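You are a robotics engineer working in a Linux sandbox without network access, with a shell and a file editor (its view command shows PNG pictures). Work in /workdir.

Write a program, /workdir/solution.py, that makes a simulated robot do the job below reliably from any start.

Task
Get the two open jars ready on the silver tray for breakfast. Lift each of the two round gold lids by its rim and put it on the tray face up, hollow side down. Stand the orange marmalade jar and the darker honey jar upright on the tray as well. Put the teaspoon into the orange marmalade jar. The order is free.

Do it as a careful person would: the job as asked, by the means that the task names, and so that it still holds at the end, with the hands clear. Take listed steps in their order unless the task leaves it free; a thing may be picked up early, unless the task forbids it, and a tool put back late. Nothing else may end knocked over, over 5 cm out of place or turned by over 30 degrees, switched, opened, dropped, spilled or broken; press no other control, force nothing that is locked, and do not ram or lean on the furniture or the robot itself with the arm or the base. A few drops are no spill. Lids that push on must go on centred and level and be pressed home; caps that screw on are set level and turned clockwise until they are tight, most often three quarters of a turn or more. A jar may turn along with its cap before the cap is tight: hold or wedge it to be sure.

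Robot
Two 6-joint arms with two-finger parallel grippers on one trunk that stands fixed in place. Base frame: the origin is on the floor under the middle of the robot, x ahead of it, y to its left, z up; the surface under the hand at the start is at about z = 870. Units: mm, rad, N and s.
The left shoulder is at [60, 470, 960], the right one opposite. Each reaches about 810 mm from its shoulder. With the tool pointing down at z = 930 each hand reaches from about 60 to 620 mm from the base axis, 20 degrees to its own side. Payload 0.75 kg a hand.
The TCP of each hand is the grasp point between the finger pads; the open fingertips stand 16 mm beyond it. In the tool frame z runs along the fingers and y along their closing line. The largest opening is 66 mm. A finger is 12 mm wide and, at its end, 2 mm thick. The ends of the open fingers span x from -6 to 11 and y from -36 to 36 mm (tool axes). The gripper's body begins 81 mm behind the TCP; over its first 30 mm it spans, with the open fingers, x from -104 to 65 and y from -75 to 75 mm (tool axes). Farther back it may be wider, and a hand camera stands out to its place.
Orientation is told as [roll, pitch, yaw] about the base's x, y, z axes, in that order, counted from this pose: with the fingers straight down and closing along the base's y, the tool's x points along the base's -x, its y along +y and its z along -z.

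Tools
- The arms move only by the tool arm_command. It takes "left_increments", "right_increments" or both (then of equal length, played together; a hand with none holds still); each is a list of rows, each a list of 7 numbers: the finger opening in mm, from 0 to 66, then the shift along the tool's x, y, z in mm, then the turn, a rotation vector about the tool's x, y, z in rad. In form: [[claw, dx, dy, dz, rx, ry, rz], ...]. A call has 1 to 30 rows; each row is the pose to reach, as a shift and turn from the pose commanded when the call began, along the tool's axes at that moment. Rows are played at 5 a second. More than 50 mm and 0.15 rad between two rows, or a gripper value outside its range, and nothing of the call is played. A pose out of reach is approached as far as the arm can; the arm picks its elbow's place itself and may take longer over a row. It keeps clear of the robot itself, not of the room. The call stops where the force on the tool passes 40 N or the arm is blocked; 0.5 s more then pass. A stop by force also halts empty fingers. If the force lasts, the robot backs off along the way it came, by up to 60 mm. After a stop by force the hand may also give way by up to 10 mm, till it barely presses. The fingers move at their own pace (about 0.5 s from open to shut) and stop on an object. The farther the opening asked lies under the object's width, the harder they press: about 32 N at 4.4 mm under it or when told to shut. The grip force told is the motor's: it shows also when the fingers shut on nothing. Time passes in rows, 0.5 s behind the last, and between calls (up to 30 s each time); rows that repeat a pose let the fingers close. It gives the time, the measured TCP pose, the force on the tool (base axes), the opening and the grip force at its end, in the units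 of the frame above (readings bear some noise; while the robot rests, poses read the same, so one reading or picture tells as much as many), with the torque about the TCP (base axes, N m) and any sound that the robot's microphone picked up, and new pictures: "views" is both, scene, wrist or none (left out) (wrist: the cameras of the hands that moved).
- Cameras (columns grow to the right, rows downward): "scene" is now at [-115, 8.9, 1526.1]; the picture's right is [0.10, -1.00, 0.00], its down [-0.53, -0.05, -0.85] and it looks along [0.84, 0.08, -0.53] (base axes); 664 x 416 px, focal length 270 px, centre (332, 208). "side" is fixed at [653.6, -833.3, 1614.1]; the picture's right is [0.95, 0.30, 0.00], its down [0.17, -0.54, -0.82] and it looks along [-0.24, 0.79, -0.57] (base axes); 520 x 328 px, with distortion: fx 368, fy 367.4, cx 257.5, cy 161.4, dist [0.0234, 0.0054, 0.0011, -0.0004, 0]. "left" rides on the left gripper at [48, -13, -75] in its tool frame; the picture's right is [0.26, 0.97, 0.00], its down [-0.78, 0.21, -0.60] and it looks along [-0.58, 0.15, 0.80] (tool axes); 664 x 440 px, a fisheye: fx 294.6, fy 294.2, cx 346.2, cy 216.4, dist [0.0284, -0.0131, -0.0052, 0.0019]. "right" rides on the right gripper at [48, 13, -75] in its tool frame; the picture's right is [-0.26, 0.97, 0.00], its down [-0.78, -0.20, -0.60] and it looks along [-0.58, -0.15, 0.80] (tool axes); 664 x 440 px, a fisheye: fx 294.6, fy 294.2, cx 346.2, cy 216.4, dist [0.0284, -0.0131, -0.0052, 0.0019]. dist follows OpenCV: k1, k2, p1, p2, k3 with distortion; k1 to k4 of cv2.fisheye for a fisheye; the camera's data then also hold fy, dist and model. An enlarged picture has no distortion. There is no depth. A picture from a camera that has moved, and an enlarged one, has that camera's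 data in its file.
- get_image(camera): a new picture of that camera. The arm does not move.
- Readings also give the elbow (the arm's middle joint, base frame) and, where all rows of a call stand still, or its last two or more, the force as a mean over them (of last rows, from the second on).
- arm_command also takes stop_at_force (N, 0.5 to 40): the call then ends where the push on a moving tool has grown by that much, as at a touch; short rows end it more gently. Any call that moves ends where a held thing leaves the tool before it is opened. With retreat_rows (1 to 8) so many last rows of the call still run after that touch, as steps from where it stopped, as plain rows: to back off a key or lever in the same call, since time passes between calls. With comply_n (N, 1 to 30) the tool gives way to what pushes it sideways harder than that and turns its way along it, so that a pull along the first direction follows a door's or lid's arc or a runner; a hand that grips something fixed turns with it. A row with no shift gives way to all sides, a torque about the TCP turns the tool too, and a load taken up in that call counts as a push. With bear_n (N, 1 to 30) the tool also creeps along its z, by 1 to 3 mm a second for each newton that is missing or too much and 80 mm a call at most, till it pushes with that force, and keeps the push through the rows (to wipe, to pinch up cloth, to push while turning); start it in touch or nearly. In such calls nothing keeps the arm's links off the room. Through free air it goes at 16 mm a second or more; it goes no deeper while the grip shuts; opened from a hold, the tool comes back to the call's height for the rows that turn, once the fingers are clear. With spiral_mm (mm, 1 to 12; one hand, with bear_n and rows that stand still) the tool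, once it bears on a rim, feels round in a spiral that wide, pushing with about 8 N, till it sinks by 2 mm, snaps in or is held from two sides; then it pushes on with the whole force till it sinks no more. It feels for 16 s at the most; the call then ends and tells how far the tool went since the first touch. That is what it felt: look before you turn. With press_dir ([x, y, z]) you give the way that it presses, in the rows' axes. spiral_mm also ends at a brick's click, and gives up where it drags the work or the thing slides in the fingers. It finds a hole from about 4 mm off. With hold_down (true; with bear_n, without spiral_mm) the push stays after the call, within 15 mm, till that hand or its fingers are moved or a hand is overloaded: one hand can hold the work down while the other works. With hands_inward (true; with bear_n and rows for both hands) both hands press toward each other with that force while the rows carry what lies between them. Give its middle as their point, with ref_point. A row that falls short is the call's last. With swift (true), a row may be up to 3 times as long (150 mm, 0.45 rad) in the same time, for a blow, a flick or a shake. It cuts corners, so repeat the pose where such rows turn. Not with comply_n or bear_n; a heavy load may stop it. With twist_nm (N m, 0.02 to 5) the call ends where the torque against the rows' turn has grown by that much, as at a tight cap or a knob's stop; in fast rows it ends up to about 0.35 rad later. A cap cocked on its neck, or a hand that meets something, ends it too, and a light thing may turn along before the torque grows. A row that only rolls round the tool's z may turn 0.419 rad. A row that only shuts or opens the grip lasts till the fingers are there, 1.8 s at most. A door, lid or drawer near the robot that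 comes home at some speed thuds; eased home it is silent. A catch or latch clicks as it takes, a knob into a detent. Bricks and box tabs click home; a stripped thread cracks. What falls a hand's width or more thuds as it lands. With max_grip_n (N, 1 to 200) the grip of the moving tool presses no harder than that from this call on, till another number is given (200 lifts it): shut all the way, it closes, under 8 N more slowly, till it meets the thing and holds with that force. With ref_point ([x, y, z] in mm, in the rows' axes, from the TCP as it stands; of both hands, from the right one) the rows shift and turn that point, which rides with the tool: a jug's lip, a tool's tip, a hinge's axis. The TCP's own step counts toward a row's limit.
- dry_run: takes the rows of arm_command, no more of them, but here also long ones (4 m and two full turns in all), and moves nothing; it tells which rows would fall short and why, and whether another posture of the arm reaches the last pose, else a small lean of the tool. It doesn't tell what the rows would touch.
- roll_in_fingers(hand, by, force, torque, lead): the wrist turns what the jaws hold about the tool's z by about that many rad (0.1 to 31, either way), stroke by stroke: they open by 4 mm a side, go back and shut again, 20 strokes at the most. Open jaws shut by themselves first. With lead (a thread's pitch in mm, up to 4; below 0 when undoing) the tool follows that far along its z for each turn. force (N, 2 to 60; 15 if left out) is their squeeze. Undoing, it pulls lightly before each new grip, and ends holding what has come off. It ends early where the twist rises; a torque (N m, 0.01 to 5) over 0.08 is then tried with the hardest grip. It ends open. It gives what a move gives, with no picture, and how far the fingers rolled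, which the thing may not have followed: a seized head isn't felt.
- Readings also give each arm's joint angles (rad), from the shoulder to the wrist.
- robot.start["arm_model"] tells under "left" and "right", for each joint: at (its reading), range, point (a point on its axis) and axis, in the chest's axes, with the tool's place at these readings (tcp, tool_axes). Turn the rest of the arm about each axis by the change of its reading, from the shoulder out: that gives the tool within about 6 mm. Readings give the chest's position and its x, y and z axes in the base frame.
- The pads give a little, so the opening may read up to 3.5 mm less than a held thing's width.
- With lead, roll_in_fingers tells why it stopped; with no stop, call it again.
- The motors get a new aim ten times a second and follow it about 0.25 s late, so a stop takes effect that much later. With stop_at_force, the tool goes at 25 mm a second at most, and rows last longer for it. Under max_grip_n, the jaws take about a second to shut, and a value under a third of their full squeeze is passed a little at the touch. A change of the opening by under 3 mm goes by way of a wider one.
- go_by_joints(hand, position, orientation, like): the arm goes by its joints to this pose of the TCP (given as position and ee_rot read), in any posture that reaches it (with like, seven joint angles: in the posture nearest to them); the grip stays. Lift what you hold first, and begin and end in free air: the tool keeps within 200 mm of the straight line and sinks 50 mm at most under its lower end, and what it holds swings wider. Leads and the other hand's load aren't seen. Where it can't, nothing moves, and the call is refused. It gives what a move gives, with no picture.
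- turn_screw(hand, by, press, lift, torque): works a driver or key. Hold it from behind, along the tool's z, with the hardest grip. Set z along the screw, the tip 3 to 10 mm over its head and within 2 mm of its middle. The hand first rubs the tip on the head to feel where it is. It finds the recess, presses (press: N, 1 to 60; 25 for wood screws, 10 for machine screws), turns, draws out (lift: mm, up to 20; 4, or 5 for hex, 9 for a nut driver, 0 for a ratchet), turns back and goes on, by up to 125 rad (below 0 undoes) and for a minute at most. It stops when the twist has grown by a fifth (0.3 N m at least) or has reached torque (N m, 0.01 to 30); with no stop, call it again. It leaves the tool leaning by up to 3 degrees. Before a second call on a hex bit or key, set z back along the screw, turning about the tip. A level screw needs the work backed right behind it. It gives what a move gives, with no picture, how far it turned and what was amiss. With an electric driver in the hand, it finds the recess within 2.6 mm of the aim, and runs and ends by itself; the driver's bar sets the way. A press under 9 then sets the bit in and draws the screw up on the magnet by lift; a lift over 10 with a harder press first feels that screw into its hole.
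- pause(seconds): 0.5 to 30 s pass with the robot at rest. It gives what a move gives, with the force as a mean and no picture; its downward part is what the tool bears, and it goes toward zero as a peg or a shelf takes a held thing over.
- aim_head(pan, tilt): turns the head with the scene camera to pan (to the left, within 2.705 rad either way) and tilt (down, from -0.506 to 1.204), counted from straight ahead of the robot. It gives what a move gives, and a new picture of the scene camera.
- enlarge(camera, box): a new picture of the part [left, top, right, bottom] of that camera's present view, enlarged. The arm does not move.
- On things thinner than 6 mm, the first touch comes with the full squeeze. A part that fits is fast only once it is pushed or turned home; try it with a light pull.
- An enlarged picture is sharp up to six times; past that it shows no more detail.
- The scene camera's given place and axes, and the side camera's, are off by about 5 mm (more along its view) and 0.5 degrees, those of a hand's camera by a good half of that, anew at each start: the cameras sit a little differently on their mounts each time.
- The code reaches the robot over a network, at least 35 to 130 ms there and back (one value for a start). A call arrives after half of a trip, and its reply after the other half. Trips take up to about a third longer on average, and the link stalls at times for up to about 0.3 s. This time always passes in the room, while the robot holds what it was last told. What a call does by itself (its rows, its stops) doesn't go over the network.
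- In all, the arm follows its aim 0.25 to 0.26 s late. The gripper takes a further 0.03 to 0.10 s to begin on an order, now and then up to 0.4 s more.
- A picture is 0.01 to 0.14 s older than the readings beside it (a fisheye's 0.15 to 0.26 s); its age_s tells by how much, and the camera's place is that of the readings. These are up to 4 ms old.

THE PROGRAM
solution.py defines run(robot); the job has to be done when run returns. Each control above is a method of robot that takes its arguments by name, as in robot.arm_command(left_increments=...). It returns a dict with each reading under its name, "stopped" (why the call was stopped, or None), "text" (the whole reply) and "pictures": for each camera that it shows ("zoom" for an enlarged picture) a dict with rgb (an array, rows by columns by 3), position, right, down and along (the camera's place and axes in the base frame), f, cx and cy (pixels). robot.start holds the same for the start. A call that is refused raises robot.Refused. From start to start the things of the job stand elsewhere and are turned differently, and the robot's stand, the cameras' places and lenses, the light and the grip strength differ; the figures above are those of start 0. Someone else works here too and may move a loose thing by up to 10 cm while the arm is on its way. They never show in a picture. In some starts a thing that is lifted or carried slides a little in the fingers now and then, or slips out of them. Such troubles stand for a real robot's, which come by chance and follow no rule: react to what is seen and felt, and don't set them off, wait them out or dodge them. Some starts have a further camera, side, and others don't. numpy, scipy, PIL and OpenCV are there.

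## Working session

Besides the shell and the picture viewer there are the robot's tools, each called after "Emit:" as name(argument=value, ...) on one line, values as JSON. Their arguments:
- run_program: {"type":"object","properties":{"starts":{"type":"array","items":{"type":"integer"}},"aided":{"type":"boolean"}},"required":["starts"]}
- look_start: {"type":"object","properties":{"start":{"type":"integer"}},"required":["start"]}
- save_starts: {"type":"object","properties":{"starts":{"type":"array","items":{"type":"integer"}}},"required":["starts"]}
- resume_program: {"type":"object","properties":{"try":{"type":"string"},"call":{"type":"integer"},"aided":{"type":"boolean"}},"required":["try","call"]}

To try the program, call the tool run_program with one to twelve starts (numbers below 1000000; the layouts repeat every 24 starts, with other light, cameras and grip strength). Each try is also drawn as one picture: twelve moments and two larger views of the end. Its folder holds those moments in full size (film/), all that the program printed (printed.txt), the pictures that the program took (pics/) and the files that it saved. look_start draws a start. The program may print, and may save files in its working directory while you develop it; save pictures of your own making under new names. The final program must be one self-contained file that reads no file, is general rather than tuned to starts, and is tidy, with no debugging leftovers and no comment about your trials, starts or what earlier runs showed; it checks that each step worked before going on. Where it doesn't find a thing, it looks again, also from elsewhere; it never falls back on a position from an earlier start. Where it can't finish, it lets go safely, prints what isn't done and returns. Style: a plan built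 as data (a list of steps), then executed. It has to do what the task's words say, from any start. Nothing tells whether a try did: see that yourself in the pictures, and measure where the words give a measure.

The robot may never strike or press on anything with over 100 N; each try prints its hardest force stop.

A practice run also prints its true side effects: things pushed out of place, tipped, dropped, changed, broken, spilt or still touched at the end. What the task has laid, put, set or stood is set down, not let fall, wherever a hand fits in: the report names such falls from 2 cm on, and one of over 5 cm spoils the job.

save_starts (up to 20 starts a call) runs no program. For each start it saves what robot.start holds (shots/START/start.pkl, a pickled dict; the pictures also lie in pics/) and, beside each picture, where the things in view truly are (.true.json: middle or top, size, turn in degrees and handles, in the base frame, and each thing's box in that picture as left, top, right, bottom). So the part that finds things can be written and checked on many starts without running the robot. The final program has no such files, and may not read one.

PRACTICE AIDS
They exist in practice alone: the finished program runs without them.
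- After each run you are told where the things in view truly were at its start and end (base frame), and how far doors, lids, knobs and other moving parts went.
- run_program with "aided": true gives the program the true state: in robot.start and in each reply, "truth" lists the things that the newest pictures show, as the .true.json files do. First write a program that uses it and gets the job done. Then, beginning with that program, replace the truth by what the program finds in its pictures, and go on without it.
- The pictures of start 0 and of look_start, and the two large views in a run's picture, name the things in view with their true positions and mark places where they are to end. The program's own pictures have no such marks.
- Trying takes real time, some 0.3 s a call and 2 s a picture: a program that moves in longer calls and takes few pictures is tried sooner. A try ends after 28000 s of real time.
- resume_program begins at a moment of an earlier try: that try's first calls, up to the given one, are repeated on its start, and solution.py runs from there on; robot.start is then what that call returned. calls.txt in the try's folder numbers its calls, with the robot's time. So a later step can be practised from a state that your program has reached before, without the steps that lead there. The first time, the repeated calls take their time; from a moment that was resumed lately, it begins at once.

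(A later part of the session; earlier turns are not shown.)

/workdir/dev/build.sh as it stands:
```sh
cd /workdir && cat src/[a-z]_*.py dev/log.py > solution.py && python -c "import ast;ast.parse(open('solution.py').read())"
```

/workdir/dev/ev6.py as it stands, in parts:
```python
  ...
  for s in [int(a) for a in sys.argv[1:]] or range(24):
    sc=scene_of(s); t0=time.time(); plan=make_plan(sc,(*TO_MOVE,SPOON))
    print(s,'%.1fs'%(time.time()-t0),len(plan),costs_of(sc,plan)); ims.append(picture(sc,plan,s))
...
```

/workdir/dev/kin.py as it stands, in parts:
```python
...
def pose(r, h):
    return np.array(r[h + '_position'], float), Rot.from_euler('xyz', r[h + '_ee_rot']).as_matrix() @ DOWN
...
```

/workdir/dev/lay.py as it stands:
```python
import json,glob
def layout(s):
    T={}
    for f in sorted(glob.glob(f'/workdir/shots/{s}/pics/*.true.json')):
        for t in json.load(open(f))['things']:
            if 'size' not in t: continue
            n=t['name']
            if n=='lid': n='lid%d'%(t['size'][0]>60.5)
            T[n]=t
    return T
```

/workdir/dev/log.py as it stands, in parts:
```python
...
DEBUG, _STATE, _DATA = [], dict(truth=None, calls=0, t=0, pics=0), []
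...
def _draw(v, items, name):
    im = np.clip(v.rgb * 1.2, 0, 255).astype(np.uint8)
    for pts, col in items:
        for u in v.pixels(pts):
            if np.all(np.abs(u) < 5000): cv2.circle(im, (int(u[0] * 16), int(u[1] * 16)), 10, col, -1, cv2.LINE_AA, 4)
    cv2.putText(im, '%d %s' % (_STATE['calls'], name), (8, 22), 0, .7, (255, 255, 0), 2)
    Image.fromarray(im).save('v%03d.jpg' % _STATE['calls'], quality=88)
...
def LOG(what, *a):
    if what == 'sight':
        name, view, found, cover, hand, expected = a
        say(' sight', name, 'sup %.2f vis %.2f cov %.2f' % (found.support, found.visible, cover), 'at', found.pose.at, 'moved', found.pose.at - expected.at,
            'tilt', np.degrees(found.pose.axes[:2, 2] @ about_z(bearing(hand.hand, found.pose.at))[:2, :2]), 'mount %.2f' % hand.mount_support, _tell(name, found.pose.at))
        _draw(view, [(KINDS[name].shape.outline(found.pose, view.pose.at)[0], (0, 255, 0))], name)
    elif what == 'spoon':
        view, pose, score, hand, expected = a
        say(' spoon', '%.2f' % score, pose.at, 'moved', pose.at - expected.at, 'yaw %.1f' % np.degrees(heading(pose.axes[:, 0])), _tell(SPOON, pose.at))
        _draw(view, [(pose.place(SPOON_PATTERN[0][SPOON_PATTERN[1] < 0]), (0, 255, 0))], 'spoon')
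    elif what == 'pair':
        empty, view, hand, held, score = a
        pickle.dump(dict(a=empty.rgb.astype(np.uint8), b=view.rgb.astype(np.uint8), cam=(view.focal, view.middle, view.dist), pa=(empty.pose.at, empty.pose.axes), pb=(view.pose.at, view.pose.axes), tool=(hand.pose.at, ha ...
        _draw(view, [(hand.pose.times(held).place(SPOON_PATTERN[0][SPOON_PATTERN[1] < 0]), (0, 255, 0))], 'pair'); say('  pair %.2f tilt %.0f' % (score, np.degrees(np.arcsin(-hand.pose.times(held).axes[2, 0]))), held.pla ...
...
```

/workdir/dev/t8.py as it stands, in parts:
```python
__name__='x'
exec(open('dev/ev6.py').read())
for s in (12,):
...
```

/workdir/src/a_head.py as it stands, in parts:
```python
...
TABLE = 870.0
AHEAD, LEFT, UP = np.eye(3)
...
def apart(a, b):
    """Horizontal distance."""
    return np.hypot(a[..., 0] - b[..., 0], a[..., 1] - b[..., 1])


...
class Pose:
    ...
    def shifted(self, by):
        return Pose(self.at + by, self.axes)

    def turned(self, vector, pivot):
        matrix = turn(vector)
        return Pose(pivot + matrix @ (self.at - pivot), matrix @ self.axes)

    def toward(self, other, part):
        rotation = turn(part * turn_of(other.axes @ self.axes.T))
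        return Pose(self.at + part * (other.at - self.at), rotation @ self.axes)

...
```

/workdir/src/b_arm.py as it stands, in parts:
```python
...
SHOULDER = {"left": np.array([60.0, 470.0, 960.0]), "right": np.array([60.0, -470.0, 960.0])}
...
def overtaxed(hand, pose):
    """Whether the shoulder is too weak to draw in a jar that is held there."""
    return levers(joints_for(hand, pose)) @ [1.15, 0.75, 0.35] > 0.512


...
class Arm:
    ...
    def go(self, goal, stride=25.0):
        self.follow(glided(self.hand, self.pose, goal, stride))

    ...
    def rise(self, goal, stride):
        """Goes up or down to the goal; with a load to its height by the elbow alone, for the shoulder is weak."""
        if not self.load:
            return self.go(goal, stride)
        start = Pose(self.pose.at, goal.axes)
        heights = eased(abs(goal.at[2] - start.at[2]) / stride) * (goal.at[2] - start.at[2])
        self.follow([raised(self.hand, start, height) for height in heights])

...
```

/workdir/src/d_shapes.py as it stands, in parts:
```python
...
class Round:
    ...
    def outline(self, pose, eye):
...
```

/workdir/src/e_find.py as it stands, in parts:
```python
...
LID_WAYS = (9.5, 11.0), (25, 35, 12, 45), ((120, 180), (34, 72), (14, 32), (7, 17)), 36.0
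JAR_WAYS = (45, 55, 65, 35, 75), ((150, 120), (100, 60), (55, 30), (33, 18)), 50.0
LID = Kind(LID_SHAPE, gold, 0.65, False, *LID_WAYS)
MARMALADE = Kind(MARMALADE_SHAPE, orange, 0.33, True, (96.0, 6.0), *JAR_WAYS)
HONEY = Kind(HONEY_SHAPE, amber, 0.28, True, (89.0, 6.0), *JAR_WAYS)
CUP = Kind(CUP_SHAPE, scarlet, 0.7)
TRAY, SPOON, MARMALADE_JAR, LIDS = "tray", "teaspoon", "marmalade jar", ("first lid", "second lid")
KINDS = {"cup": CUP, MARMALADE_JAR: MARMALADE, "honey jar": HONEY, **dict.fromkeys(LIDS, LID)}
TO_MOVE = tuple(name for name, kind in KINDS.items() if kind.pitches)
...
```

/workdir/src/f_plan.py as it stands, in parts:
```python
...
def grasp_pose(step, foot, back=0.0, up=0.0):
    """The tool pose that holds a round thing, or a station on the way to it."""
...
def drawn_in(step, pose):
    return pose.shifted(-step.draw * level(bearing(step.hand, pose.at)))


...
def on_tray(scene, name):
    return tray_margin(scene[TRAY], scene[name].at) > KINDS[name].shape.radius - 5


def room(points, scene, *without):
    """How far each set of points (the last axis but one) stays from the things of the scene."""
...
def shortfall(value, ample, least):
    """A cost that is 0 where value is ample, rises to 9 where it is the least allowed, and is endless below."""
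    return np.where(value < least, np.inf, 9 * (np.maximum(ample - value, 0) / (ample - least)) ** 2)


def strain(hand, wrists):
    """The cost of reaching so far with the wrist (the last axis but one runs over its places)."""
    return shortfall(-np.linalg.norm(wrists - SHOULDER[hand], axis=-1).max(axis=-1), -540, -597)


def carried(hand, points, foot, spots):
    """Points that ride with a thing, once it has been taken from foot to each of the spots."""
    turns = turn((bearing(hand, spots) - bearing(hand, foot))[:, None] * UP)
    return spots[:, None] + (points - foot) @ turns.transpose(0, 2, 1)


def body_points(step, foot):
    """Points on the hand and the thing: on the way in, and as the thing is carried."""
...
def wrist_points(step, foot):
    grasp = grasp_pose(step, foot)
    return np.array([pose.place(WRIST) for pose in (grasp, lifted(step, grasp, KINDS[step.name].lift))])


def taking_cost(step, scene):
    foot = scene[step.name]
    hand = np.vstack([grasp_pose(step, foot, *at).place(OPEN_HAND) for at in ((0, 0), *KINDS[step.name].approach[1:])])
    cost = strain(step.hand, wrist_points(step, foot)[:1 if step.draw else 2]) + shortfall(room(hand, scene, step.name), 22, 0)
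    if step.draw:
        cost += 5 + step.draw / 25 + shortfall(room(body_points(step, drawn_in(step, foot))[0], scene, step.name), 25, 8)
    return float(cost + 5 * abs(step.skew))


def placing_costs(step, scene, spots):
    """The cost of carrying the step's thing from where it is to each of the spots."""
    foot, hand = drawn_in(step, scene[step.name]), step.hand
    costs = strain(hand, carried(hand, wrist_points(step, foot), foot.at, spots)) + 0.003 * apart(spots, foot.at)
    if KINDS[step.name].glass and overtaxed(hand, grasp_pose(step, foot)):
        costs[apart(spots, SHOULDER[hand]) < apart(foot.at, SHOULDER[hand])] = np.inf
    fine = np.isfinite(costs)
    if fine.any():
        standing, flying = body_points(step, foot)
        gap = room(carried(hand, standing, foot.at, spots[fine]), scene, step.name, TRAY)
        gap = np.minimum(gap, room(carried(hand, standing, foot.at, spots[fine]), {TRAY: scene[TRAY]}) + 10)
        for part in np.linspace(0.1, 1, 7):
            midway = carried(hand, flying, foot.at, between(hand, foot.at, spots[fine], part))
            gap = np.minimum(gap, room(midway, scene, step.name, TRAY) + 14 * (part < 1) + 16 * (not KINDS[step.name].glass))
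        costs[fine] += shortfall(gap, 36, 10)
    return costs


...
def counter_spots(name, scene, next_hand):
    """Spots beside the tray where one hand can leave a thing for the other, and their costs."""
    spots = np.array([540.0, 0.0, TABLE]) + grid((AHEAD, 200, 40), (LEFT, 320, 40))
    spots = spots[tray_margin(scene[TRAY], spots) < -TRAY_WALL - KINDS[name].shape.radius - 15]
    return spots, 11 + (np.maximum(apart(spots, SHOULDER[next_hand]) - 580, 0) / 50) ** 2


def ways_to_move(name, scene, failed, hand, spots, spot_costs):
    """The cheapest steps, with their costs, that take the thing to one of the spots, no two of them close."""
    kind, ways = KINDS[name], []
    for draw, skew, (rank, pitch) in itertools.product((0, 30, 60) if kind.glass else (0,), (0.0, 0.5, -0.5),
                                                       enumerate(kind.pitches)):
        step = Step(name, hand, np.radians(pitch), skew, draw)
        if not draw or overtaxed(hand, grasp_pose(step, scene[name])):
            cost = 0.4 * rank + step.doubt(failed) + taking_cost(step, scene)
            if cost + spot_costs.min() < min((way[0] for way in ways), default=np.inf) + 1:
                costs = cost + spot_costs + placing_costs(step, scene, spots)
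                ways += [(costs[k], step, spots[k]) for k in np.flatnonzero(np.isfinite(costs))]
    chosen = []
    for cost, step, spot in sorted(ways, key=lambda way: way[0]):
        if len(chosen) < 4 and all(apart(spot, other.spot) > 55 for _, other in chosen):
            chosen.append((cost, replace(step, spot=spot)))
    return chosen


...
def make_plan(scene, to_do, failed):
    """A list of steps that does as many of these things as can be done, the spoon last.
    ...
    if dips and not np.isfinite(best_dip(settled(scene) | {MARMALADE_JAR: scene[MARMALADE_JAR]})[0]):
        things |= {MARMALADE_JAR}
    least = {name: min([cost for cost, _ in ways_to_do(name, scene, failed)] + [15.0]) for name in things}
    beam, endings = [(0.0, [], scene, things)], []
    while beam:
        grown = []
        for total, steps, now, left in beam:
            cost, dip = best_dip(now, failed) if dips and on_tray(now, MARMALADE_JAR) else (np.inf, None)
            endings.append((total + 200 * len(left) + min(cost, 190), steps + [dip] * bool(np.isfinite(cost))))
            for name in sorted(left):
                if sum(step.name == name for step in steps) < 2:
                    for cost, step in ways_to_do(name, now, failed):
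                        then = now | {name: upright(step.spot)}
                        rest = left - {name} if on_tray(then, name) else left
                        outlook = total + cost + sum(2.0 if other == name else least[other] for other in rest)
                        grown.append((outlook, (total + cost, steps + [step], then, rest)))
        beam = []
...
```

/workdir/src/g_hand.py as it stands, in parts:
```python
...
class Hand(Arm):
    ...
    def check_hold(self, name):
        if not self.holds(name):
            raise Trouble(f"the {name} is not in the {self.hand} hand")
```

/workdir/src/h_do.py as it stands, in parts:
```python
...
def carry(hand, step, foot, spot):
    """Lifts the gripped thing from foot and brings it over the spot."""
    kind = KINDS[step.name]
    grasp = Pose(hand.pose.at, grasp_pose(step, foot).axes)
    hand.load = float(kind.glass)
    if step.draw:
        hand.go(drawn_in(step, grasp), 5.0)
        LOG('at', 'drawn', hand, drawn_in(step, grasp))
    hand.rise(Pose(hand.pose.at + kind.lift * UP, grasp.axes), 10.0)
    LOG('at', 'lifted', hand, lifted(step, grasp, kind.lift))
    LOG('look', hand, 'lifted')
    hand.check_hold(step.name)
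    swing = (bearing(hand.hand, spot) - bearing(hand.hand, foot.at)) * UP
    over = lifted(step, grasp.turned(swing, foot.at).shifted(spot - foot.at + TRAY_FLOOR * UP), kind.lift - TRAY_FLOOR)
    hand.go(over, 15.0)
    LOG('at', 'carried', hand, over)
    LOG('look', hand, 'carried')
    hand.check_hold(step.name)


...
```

```bash
cd /workdir && python - <<'EOF'
def sub(p,*pairs):
    s=open(p).read()
    for a,b in zip(pairs[::2],pairs[1::2]):
        assert s.count(a)==1,(p,a,s.count(a))
        s=s.replace(a,b)
    open(p,'w').write(s)
sub('src/e_find.py','(33, 18)), 50.0','(33, 18)), 40.0','(96.0, 6.0)','(101.0, 6.0)','(89.0, 6.0)','(94.0, 6.0)')
sub('src/f_plan.py',
'''def strain(hand, wrists):
    """The cost of reaching so far with the wrist (the last axis but one runs over its places)."""
    return shortfall(-np.linalg.norm(wrists - SHOULDER[hand], axis=-1).max(axis=-1), -540, -597)
''','''def strain(hand, wrists, loaded=False):
    """The cost of reaching so far with the wrist (the last axis but one runs over its places)."""
    spare = 597 - np.linalg.norm(wrists - SHOULDER[hand], axis=-1).max(axis=-1)
    return shortfall(spare, 60, 22 * loaded)
''',
'''    cost = strain(step.hand, wrist_points(step, foot)[:1 if step.draw else 2]) + shortfall(room(hand, scene, step.name), 22, 0)
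    if step.draw:
        cost += 5 + step.draw / 25 + shortfall(room(body_points(step, drawn_in(step, foot))[0], scene, step.name), 25, 8)
''','''    cost = strain(step.hand, wrist_points(step, foot)[:1]) + shortfall(room(hand, scene, step.name), 22, 0)
    cost += strain(step.hand, wrist_points(step, drawn_in(step, foot)), KINDS[step.name].glass) * KINDS[step.name].glass
    if step.draw:
        swept = np.vstack([body_points(step, foot.toward(drawn_in(step, foot), part))[0] for part in (0.4, 0.7, 1)])
        cost += 5 + step.draw / 25 + shortfall(room(swept, scene, step.name), 25, 8)
''',
'''    costs = strain(hand, carried(hand, wrist_points(step, foot), foot.at, spots)) + 0.003 * apart(spots, foot.at)
    if KINDS[step.name].glass and overtaxed(hand, grasp_pose(step, foot)):
''','''    glass = KINDS[step.name].glass
    costs = strain(hand, carried(hand, wrist_points(step, foot), foot.at, spots), glass) + 0.003 * apart(spots, foot.at)
    if glass and overtaxed(hand, grasp_pose(step, foot)):
''',
'16 * (not KINDS[step.name].glass))','16 * (not glass))',
'(0, 30, 60) if kind.glass','(0, 30, 60, 90) if kind.glass',
'''            endings.append((total + 200 * len(left) + min(cost, 190), steps''','''            undone = sum(not on_tray(now, name) for name in left)
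            endings.append((total + 200 * undone + min(cost, 190), steps''')
sub('src/h_do.py',
'''    hand.load = float(kind.glass)
    if step.draw:
        hand.go(drawn_in(step, grasp), 5.0)
        LOG('at', 'drawn', hand, drawn_in(step, grasp))
    hand.rise(Pose(hand.pose.at + kind.lift * UP, grasp.axes), 10.0)
''','''    if step.draw:
        hand.load = 0.4
        hand.go(drawn_in(step, grasp), 3.0)
        LOG('at', 'drawn', hand, drawn_in(step, grasp))
    hand.load = float(kind.glass)
    for height, stride in ((9, 2.5), (kind.lift, 8.0)):
        hand.rise(grasp.shifted(height * UP), stride)
        hand.check_hold(step.name)
''',
'''    LOG('look', hand, 'lifted')
    hand.check_hold(step.name)
''','''    LOG('look', hand, 'lifted')
''',
'''    hand.go(over, 15.0)
''','''    shoulder = SHOULDER[hand.hand]
    if kind.glass and overtaxed(hand.hand, drawn_in(step, grasp)) and apart(over.at, shoulder) < apart(hand.pose.at, shoulder) + 8:
        over = hand.pose.turned(swing, shoulder)
    hand.go(over, 15.0)
''')
sub('dev/log.py','''        _draw(view, [(KINDS[name].shape.outline(found.pose''','''        if KINDS[name].glass: pickle.dump(dict(name=name, rgb=cv2.imencode('.png', view.rgb.astype(np.uint8))[1], cam=(view.focal, view.middle, view.dist), view=(view.pose.at, view.pose.axes), tool=(hand.pose.at, hand.pose.axes), expected=(expected.at, expected.axes), found=(found.pose.at, found.pose.axes), support=found.support), open('s%03d.pkl' % _STATE['calls'], 'wb'))
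        _draw(view, [(KINDS[name].shape.outline(found.pose''')
sub('dev/ev6.py','make_plan(sc,(*TO_MOVE,SPOON))','make_plan(sc,(*TO_MOVE,SPOON),[])')
EOF
sh dev/build.sh; time python dev/ev6.py | cut -c1-170
```

```text
0 8.6s 5 mar 0.0+0.7 m40 | sec 0.0+3.5 m33 | fir 0.0+1.5 m33 | hon 0.0+1.0 m31 | dip 0.0
1 9.0s 5 mar 0.0+0.8 m54 | sec 0.0+0.9 m61 | fir 0.0+1.3 m33 | hon 0.0+2.7 m27 | dip 2.8
2 19.4s 6 hon 0.0+0.9 m41 | sec 0.0+0.6 m61 | fir 0.0+8.2 m33 | mar 0.0+3.5 m-110 | mar 0.0+4.5 m26 | dip 8.1
3 34.5s 6 fir 0.7+0.5 m37 | sec 0.4+0.5 m47 | hon 6.2+0.5 m27 | mar 0.0+0.7 m-117 | mar 0.2+0.7 m40 | dip 0.0
4 10.4s 5 hon 0.0+0.9 m31 | fir 0.0+0.7 m61 | sec 0.0+1.4 m33 | mar 0.0+3.3 m26 | dip 6.0
5 13.7s 5 hon 0.0+0.8 m31 | mar 0.0+1.1 m68 | sec 0.0+1.4 m33 | fir 0.0+5.4 m23 | dip 2.1
6 12.6s 6 hon 0.0+0.7 m31 | mar 0.0+0.8 m26 | sec 2.9+1.2 m33 | fir 0.0+1.1 m-154 | fir 0.0+2.1 m61 | dip 6.0
7 21.5s 5 sec 0.0+0.6 m61 | mar 0.1+1.4 m68 | fir 0.0+1.3 m33 | hon 10.3+2.2 m27 | dip 8.3
8 14.3s 6 mar 0.0+0.7 m40 | sec 3.7+0.5 m37 | fir 0.3+1.3 m33 | hon 0.0+0.7 m-137 | hon 0.0+2.3 m83 | dip 2.8
9 11.1s 5 mar 0.0+0.8 m68 | hon 0.0+0.7 m31 | sec 0.0+1.6 m33 | fir 0.0+2.1 m33 | dip 2.8
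10 10.7s 5 mar 0.0+0.7 m40 | sec 0.0+3.7 m33 | fir 1.3+1.9 m33 | hon 0.0+5.3 m31 | dip 0.0
11 14.6s 5 mar 0.0+0.9 m68 | sec 0.0+0.6 m61 | hon 0.0+0.8 m27 | fir 0.0+7.1 m19 | dip 3.4
12 16.6s 5 fir 0.0+0.6 m47 | mar 9.2+0.5 m29 | sec 0.0+0.9 m61 | hon 0.0+1.0 m27 | dip 2.8
13 13.9s 6 hon 0.0+0.9 m26 | mar 0.0+1.0 m54 | fir 0.1+1.3 m33 | sec 0.0+0.6 m-140 | sec 0.0+3.5 m33 | dip 2.8
14 11.5s 5 mar 0.0+0.9 m40 | sec 0.0+2.3 m33 | fir 0.0+1.3 m33 | hon 0.0+1.5 m31 | dip 2.8
15 14.8s 6 sec 2.2+0.5 m37 | mar 0.0+0.6 m40 | fir 0.3+1.3 m33 | hon 0.0+0.8 m-137 | hon 0.0+1.8 m27 | dip 2.8
16 18.2s 6 hon 6.4+0.7 m31 | mar 0.0+0.6 m40 | fir 0.2+1.3 m33 | sec 0.0+0.5 m-140 | sec 0.0+2.2 m33 | dip 2.8
17 12.5s 6 hon 0.0+0.5 m31 | mar 0.0+1.1 m44 | sec 0.0+1.2 m33 | fir 0.0+0.5 m-146 | fir 0.1+1.5 m33 | dip 3.0
18 8.6s 5 mar 0.0+0.6 m40 | sec 0.0+5.2 m33 | fir 0.1+1.5 m33 | hon 0.0+9.4 m31 | dip 0.5
19 8.6s 5 fir 0.0+0.8 m61 | sec 0.0+4.7 m33 | hon 0.0+9.6 m27 | mar 0.0+0.6 m40 | dip 4.9
20 8.6s 5 fir 0.0+0.7 m61 | sec 0.0+3.9 m33 | hon 0.0+4.3 m27 | mar 0.0+1.2 m30 | dip 1.7
21 9.1s 5 sec 0.0+2.5 m33 | mar 0.0+1.0 m54 | hon 0.0+0.8 m31 | fir 0.0+1.3 m33 | dip 7.4
22 7.9s 5 mar 0.0+0.8 m40 | sec 0.0+3.3 m33 | fir 0.0+1.3 m33 | hon 0.0+0.8 m31 | dip 2.8
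23 20.7s 5 sec 0.0+0.6 m61 | hon 0.0+1.0 m41 | fir 0.8+7.4 m33 | mar 0.0+7.4 m26 | dip 13.7/workdir/src/f_plan.py:143: RuntimeWarning: invalid value encountered in multiply
  cost += strain(step.hand, wrist_points(step, drawn_in(step, foot)), KINDS[step.name].glass) * KINDS[step.name].glass

real	5m33.218s
user	4m58.997s
sys	0m10.779s
```

View /workdir/dev/m.png

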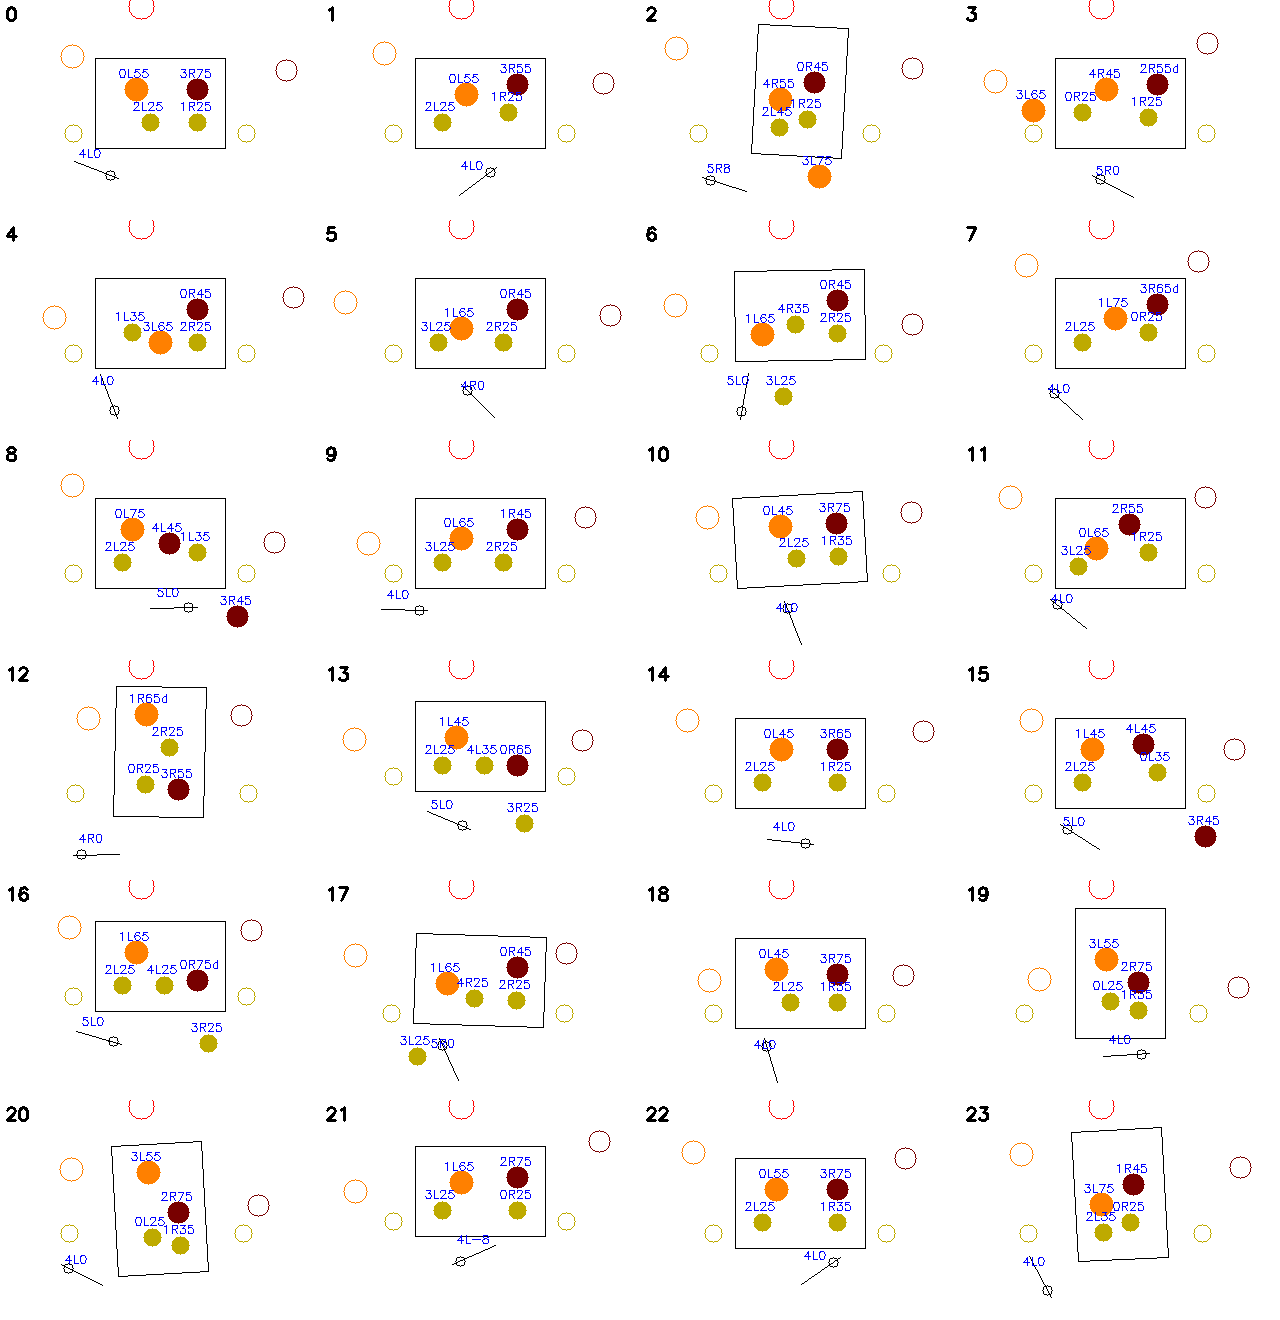

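```bash
cd /workdir && cat > dev/sub.py <<'EOF'
def sub(p,*pairs):
    p='/workdir/'+p; s=open(p).read()
    for a,b in zip(pairs[::2],pairs[1::2]):
        assert s.count(a)==1,(p,a,s.count(a))
        s=s.replace(a,b)
    open(p,'w').write(s)
EOF
python - <<'EOF'
exec(open('dev/sub.py').read())
sub('src/f_plan.py',
'''    cost = strain(step.hand, wrist_points(step, foot)[:1]) + shortfall(room(hand, scene, step.name), 22, 0)
    cost += strain(step.hand, wrist_points(step, drawn_in(step, foot)), KINDS[step.name].glass) * KINDS[step.name].glass
''','''    cost = shortfall(room(hand, scene, step.name), 22, 0)
    cost += strain(step.hand, wrist_points(step, drawn_in(step, foot)), KINDS[step.name].glass)
''',
'''        cost += 5 + step.draw / 25 + shortfall(''','''        cost += 5 + step.draw / 25 + strain(step.hand, wrist_points(step, foot)[:1])
        cost += shortfall(''',
'np.array([540.0, 0.0, TABLE]) + grid','np.array([565.0, 0.0, TABLE]) + grid')
EOF
sh dev/build.sh; python dev/ev6.py 2 8 16 17 | cut -c1-170
```

```text
2 18.4s 6 hon 0.0+0.9 m41 | sec 0.0+0.6 m61 | fir 0.0+8.2 m33 | mar 7.4+0.9 m-128 | mar 0.0+3.9 m26 | dip 8.1
8 14.8s 6 mar 0.0+0.7 m40 | sec 4.7+0.5 m37 | fir 0.3+1.3 m33 | hon 0.0+0.8 m-112 | hon 0.0+2.1 m83 | dip 2.8
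16 27.4s 6 hon 6.4+0.7 m31 | mar 0.0+0.6 m40 | fir 0.2+1.3 m33 | sec 0.0+0.5 m-115 | sec 0.0+2.1 m33 | dip 2.8
17 17.7s 6 hon 0.0+0.5 m31 | mar 0.0+1.1 m44 | sec 0.0+1.2 m33 | fir 0.0+0.9 m-121 | fir 1.3+1.5 m33 | dip 3.0
```

Emit:
run_program(starts=[12,16,17,18,19,20,21,22,23,2], aided=true)

```text
start 12: the program ran to its end; ended at 387 s after 194 calls; force stops 0; side effects: none; picture: runs/033_start12/film.png
truly, at the start (base frame, mm): lid middle [470.0, -118.0, 877.0], turned -180.0 degrees; baking tray middle [594.0, -372.0, 879.0], turned -1.0 degrees; lid middle [470.0, -638.0, 877.0], turned -180.0 degrees; honey jar middle [704.0, -616.0, 918.0], turned 159.0 degrees; orange marmalade jar middle [695.0, -158.0, 921.0], turned 154.0 degrees; teaspoon middle [286.0, -182.0, 877.0], turned 91.0 degrees
truly, at the end (base frame, mm): lid middle [497.0, -327.0, 881.0], turned 157.0 degrees; baking tray middle [594.0, -372.0, 879.0], turned -1.0 degrees; lid middle [601.0, -397.0, 881.0], turned -150.0 degrees; honey jar middle [471.0, -426.0, 922.0], turned 172.0 degrees; orange marmalade jar middle [699.0, -331.0, 925.0], turned 141.0 degrees; teaspoon middle [708.0, -328.0, 944.0], turned 148.0 degrees
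truly, parts that move: island upper wide drawer slides from 0 (shut) to 430 (open) mm: 0 at the start, 0 to 0 on the way, 0 at the end
Lids and jars are on the tray, the teaspoon is in the marmalade.

start 16: the program ran to its end; ended at 734 s after 362 calls; force stops 4, the hardest at 40 N; side effects: none; picture: runs/033_start16/film.png
truly, at the start (base frame, mm): lid middle [520.0, 405.0, 877.0], turned -180.0 degrees; baking tray middle [610.0, 145.0, 879.0], turned -90.0 degrees; lid middle [520.0, -115.0, 877.0], turned -180.0 degrees; honey jar middle [719.0, -130.0, 918.0], turned -118.0 degrees; orange marmalade jar middle [727.0, 416.0, 921.0], turned 5.0 degrees; teaspoon middle [397.0, 328.0, 877.0], turned -106.0 degrees
truly, at the end (base frame, mm): lid middle [549.0, 254.0, 881.0], turned 164.0 degrees; baking tray middle [610.0, 145.0, 879.0], turned -90.0 degrees; lid middle [554.0, 161.0, 881.0], turned -142.0 degrees; honey jar middle [581.0, 89.0, 922.0], turned -123.0 degrees; orange marmalade jar middle [643.0, 216.0, 925.0], turned -14.0 degrees; teaspoon middle [653.0, 219.0, 945.0], turned -178.0 degrees; hob power key middle [449.0, -825.0, 874.0], slid to -0.0 (shut 0.0, open 2.0); hob minus key middle [449.0, -865.0, 874.0], slid to -0.0 (shut 0.0, open 2.0); hob plus key middle [449.0, -905.0, 874.0], slid to -0.0 (shut 0.0, open 2.0)
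truly, parts that move: hob power key slides from 0 (shut) to 2 (open) mm: -0 at the start, -0 to -0 on the way, -0 at the end; hob minus key slides from 0 (shut) to 2 (open) mm: -0 at the start, -0 to -0 on the way, -0 at the end; hob plus key slides from 0 (shut) to 2 (open) mm: -0 at the start, -0 to -0 on the way, -0 at the end; island upper wide drawer slides from 0 (shut) to 430 (open) mm: 0 at the start, 0 to 0 on the way, 0 at the end
Lids and jars are on the tray, the teaspoon is in the marmalade.

start 17: the program ran to its end; ended at 328 s after 170 calls; force stops 0; side effects: none; picture: runs/033_start17/film.png
truly, at the start (base frame, mm): lid middle [470.0, 158.0, 877.0], turned 180.0 degrees; baking tray middle [569.0, -108.0, 879.0], turned 88.0 degrees; lid middle [470.0, -362.0, 877.0], turned 180.0 degrees; honey jar middle [650.0, -368.0, 918.0], turned 165.0 degrees; orange marmalade jar middle [645.0, 266.0, 921.0], turned 33.0 degrees; teaspoon middle [332.0, -14.0, 877.0], turned 24.0 degrees
truly, at the end (base frame, mm): lid middle [518.0, 3.0, 881.0], turned -178.0 degrees; baking tray middle [569.0, -108.0, 879.0], turned 88.0 degrees; lid middle [510.0, -218.0, 881.0], turned -165.0 degrees; honey jar middle [608.0, -219.0, 922.0], turned -180.0 degrees; orange marmalade jar middle [582.0, -61.0, 925.0], turned 2.0 degrees; teaspoon middle [588.0, -53.0, 945.0], turned -117.0 degrees
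truly, parts that move: island upper wide drawer slides from 0 (shut) to 430 (open) mm: 0 at the start, 0 to 0 on the way, 0 at the end
Lids and jars are on the tray, the teaspoon is in the marmalade.

start 18: the program ran to its end; ended at 409 s after 226 calls; force stops 0; side effects: none; picture: runs/033_start18/film.png
truly, at the start (base frame, mm): lid middle [470.0, 405.0, 877.0], turned -180.0 degrees; baking tray middle [560.0, 145.0, 879.0], turned -90.0 degrees; lid middle [470.0, -115.0, 877.0], turned -180.0 degrees; honey jar middle [585.0, -166.0, 918.0], turned 41.0 degrees; orange marmalade jar middle [568.0, 417.0, 921.0], turned 58.0 degrees; teaspoon middle [328.0, 232.0, 877.0], turned 17.0 degrees
truly, at the end (base frame, mm): lid middle [506.0, 258.0, 881.0], turned 163.0 degrees; baking tray middle [560.0, 145.0, 879.0], turned -90.0 degrees; lid middle [509.0, 136.0, 881.0], turned -143.0 degrees; honey jar middle [517.0, 29.0, 922.0], turned 59.0 degrees; orange marmalade jar middle [605.0, 214.0, 925.0], turned 40.0 degrees; teaspoon middle [616.0, 218.0, 944.0], turned 128.0 degrees; hob power key middle [399.0, -875.0, 874.0], slid to -0.0 (shut 0.0, open 2.0); hob minus key middle [399.0, -915.0, 874.0], slid to -0.0 (shut 0.0, open 2.0)
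truly, parts that move: hob power key slides from 0 (shut) to 2 (open) mm: -0 at the start, -0 to -0 on the way, -0 at the end; hob minus key slides from 0 (shut) to 2 (open) mm: -0 at the start, -0 to -0 on the way, -0 at the end; island upper wide drawer slides from 0 (shut) to 430 (open) mm: 0 at the start, 0 to 0 on the way, 0 at the end
Lids and jars are on the tray, the teaspoon is in the marmalade.

start 19: the program ran to its end; ended at 348 s after 176 calls; force stops 0; side effects: none; picture: runs/033_start19/film.png
truly, at the start (base frame, mm): lid middle [470.0, 390.0, 877.0], turned -180.0 degrees; baking tray middle [591.0, 104.0, 879.0], turned 0.0 degrees; lid middle [470.0, -130.0, 877.0], turned -180.0 degrees; honey jar middle [547.0, -251.0, 918.0], turned 58.0 degrees; orange marmalade jar middle [572.0, 347.0, 921.0], turned -107.0 degrees; teaspoon middle [344.0, 84.0, 877.0], turned -86.0 degrees
truly, at the end (base frame, mm): lid middle [506.0, 128.0, 881.0], turned 154.0 degrees; baking tray middle [591.0, 104.0, 879.0], turned 0.0 degrees; lid middle [485.0, 46.0, 881.0], turned -169.0 degrees; honey jar middle [579.0, 44.0, 922.0], turned 78.0 degrees; orange marmalade jar middle [604.0, 152.0, 925.0], turned -124.0 degrees; teaspoon middle [612.0, 149.0, 944.0], turned -177.0 degrees; hob power key middle [399.0, -825.0, 874.0], slid to -0.0 (shut 0.0, open 2.0); hob minus key middle [399.0, -865.0, 874.0], slid to -0.0 (shut 0.0, open 2.0); hob plus key middle [399.0, -905.0, 874.0], slid to -0.0 (shut 0.0, open 2.0)
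truly, parts that move: hob power key slides from 0 (shut) to 2 (open) mm: -0 at the start, -0 to -0 on the way, -0 at the end; hob minus key slides from 0 (shut) to 2 (open) mm: -0 at the start, -0 to -0 on the way, -0 at the end; hob plus key slides from 0 (shut) to 2 (open) mm: -0 at the start, -0 to -0 on the way, -0 at the end; island upper wide drawer slides from 0 (shut) to 430 (open) mm: 0 at the start, 0 to 0 on the way, 0 at the end
Lids and jars are on the tray, the teaspoon is in the marmalade.

start 20: the program ran to its end; ended at 316 s after 164 calls; force stops 0; side effects: none; picture: runs/033_start20/film.png
truly, at the start (base frame, mm): lid middle [470.0, 402.0, 877.0], turned -180.0 degrees; baking tray middle [543.0, 131.0, 879.0], turned 3.0 degrees; lid middle [470.0, -118.0, 877.0], turned -180.0 degrees; honey jar middle [555.0, -164.0, 918.0], turned -79.0 degrees; orange marmalade jar middle [661.0, 397.0, 921.0], turned 60.0 degrees; teaspoon middle [345.0, 365.0, 877.0], turned 63.0 degrees
truly, at the end (base frame, mm): lid middle [462.0, 155.0, 881.0], turned 151.0 degrees; baking tray middle [543.0, 131.0, 879.0], turned 3.0 degrees; lid middle [434.0, 71.0, 881.0], turned -165.0 degrees; honey jar middle [534.0, 77.0, 922.0], turned -60.0 degrees; orange marmalade jar middle [660.0, 169.0, 925.0], turned 41.0 degrees; teaspoon middle [668.0, 165.0, 944.0], turned 121.0 degrees; hob power key middle [399.0, -875.0, 874.0], slid to -0.0 (shut 0.0, open 2.0); hob minus key middle [399.0, -915.0, 874.0], slid to -0.0 (shut 0.0, open 2.0)
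truly, parts that move: hob power key slides from 0 (shut) to 2 (open) mm: -0 at the start, -0 to -0 on the way, -0 at the end; hob minus key slides from 0 (shut) to 2 (open) mm: -0 at the start, -0 to -0 on the way, -0 at the end; island upper wide drawer slides from 0 (shut) to 430 (open) mm: 0 at the start, 0 to 0 on the way, 0 at the end
Lids and jars are on the tray, the teaspoon is in the marmalade.

start 21: the program ran to its end; ended at 366 s after 195 calls; force stops 0; side effects: none; picture: runs/033_start21/film.png
truly, at the start (base frame, mm): lid middle [505.0, 310.0, 877.0], turned -180.0 degrees; baking tray middle [595.0, 50.0, 879.0], turned -90.0 degrees; lid middle [505.0, -210.0, 877.0], turned -180.0 degrees; honey jar middle [746.0, -308.0, 918.0], turned -29.0 degrees; orange marmalade jar middle [596.0, 424.0, 921.0], turned -50.0 degrees; teaspoon middle [405.0, 68.0, 877.0], turned 115.0 degrees
truly, at the end (base frame, mm): lid middle [539.0, 159.0, 881.0], turned 167.0 degrees; baking tray middle [595.0, 50.0, 879.0], turned -90.0 degrees; lid middle [542.0, -62.0, 881.0], turned -166.0 degrees; honey jar middle [637.0, -67.0, 922.0], turned -7.0 degrees; orange marmalade jar middle [613.0, 98.0, 925.0], turned -78.0 degrees; teaspoon middle [619.0, 92.0, 943.0], turned 168.0 degrees; hob power key middle [399.0, -875.0, 874.0], slid to -0.0 (shut 0.0, open 2.0); hob minus key middle [399.0, -915.0, 874.0], slid to -0.0 (shut 0.0, open 2.0)
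truly, parts that move: hob power key slides from 0 (shut) to 2 (open) mm: -0 at the start, -0 to -0 on the way, -0 at the end; hob minus key slides from 0 (shut) to 2 (open) mm: -0 at the start, -0 to -0 on the way, -0 at the end; island upper wide drawer slides from 0 (shut) to 430 (open) mm: 0 at the start, 0 to 0 on the way, 0 at the end
Lids and jars are on the tray, the teaspoon is in the marmalade.

start 22: the program ran to its end; ended at 426 s after 221 calls; force stops 0; side effects: none; picture: runs/033_start22/film.png
truly, at the start (base frame, mm): lid middle [470.0, 361.0, 877.0], turned -180.0 degrees; baking tray middle [560.0, 101.0, 879.0], turned -90.0 degrees; lid middle [470.0, -159.0, 877.0], turned -180.0 degrees; honey jar middle [695.0, -215.0, 918.0], turned -108.0 degrees; orange marmalade jar middle [714.0, 420.0, 921.0], turned -158.0 degrees; teaspoon middle [357.0, 38.0, 877.0], turned -55.0 degrees; hob power key middle [399.0, -675.0, 874.0], slid to -0.0 (shut 0.0, open 2.0); hob minus key middle [399.0, -715.0, 874.0], slid to -0.0 (shut 0.0, open 2.0); hob plus key middle [399.0, -755.0, 874.0], slid to -0.0 (shut 0.0, open 2.0)
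truly, at the end (base frame, mm): lid middle [536.0, 131.0, 881.0], turned 159.0 degrees; baking tray middle [560.0, 101.0, 879.0], turned -90.0 degrees; lid middle [505.0, -11.0, 881.0], turned -171.0 degrees; honey jar middle [599.0, -9.0, 922.0], turned -90.0 degrees; orange marmalade jar middle [623.0, 171.0, 925.0], turned 178.0 degrees; teaspoon middle [634.0, 173.0, 943.0], turned 116.0 degrees; hob power key middle [399.0, -675.0, 874.0], slid to -0.0 (shut 0.0, open 2.0); hob minus key middle [399.0, -715.0, 874.0], slid to -0.0 (shut 0.0, open 2.0); hob plus key middle [399.0, -755.0, 874.0], slid to -0.0 (shut 0.0, open 2.0); hob one zone key middle [399.0, -815.0, 874.0], slid to -0.0 (shut 0.0, open 2.0); hob two zone key middle [399.0, -855.0, 874.0], slid to -0.0 (shut 0.0, open 2.0); hob three zone key middle [399.0, -895.0, 874.0], slid to -0.0 (shut 0.0, open 2.0)
truly, parts that move: hob power key slides from 0 (shut) to 2 (open) mm: -0 at the start, -0 to -0 on the way, -0 at the end; hob minus key slides from 0 (shut) to 2 (open) mm: -0 at the start, -0 to -0 on the way, -0 at the end; hob plus key slides from 0 (shut) to 2 (open) mm: -0 at the start, -0 to -0 on the way, -0 at the end; hob one zone key slides from 0 (shut) to 2 (open) mm: -0 at the start, -0 to -0 on the way, -0 at the end; hob two zone key slides from 0 (shut) to 2 (open) mm: -0 at the start, -0 to -0 on the way, -0 at the end; hob three zone key slides from 0 (shut) to 2 (open) mm: -0 at the start, -0 to -0 on the way, -0 at the end; island upper wide drawer slides from 0 (shut) to 430 (open) mm: 0 at the start, 0 to 0 on the way, 0 at the end
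Lids and jars are on the tray, the teaspoon is in the marmalade.

start 23: the program ran to its end; ended at 393 s after 192 calls; force stops 0; side effects: none; picture: runs/033_start23/film.png
truly, at the start (base frame, mm): lid middle [470.0, 149.0, 877.0], turned 180.0 degrees; baking tray middle [586.0, -125.0, 879.0], turned 3.0 degrees; lid middle [470.0, -371.0, 877.0], turned 180.0 degrees; honey jar middle [667.0, -487.0, 918.0], turned -66.0 degrees; orange marmalade jar middle [706.0, 170.0, 921.0], turned 79.0 degrees; teaspoon middle [338.0, 113.0, 877.0], turned -152.0 degrees
truly, at the end (base frame, mm): lid middle [471.0, -65.0, 881.0], turned 166.0 degrees; baking tray middle [586.0, -125.0, 879.0], turned 3.0 degrees; lid middle [501.0, -157.0, 881.0], turned -158.0 degrees; honey jar middle [624.0, -167.0, 922.0], turned -35.0 degrees; orange marmalade jar middle [564.0, -54.0, 925.0], turned 57.0 degrees; teaspoon middle [571.0, -52.0, 943.0], turned 158.0 degrees; hob power key middle [399.0, -875.0, 874.0], slid to -0.0 (shut 0.0, open 2.0)
truly, parts that move: hob power key slides from 0 (shut) to 2 (open) mm: -0 at the start, -0 to -0 on the way, -0 at the end; hob minus key slides from 0 (shut) to 2 (open) mm: -0 at the start, -0 to -0 on the way, -0 at the end; island upper wide drawer slides from 0 (shut) to 430 (open) mm: 0 at the start, 0 to 0 on the way, 0 at the end
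Lids and jars are on the tray, the teaspoon is in the marmalade.

start 2: the program ran to its end; ended at 397 s after 201 calls; force stops 0; side effects: none; picture: runs/033_start2/film.png
truly, at the start (base frame, mm): lid middle [470.0, 164.0, 877.0], turned 180.0 degrees; baking tray middle [596.0, -141.0, 879.0], turned -3.0 degrees; lid middle [470.0, -356.0, 877.0], turned 180.0 degrees; honey jar middle [666.0, -478.0, 918.0], turned -40.0 degrees; orange marmalade jar middle [724.0, 230.0, 921.0], turned -118.0 degrees; teaspoon middle [316.0, 86.0, 877.0], turned 72.0 degrees
truly, at the end (base frame, mm): lid middle [557.0, -216.0, 881.0], turned 128.0 degrees; baking tray middle [596.0, -141.0, 879.0], turned -3.0 degrees; lid middle [483.0, -173.0, 881.0], turned -161.0 degrees; honey jar middle [624.0, -177.0, 922.0], turned -14.0 degrees; orange marmalade jar middle [545.0, -85.0, 925.0], turned -136.0 degrees; teaspoon middle [551.0, -86.0, 943.0], turned 178.0 degrees; hob power key middle [399.0, -925.0, 874.0], slid to -0.0 (shut 0.0, open 2.0)
truly, parts that move: hob power key slides from 0 (shut) to 2 (open) mm: -0 at the start, -0 to -0 on the way, -0 at the end; island upper wide drawer slides from 0 (shut) to 430 (open) mm: 0 at the start, 0 to 0 on the way, 0 at the end
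Lids and jars are on the tray, the teaspoon is in the marmalade.
```

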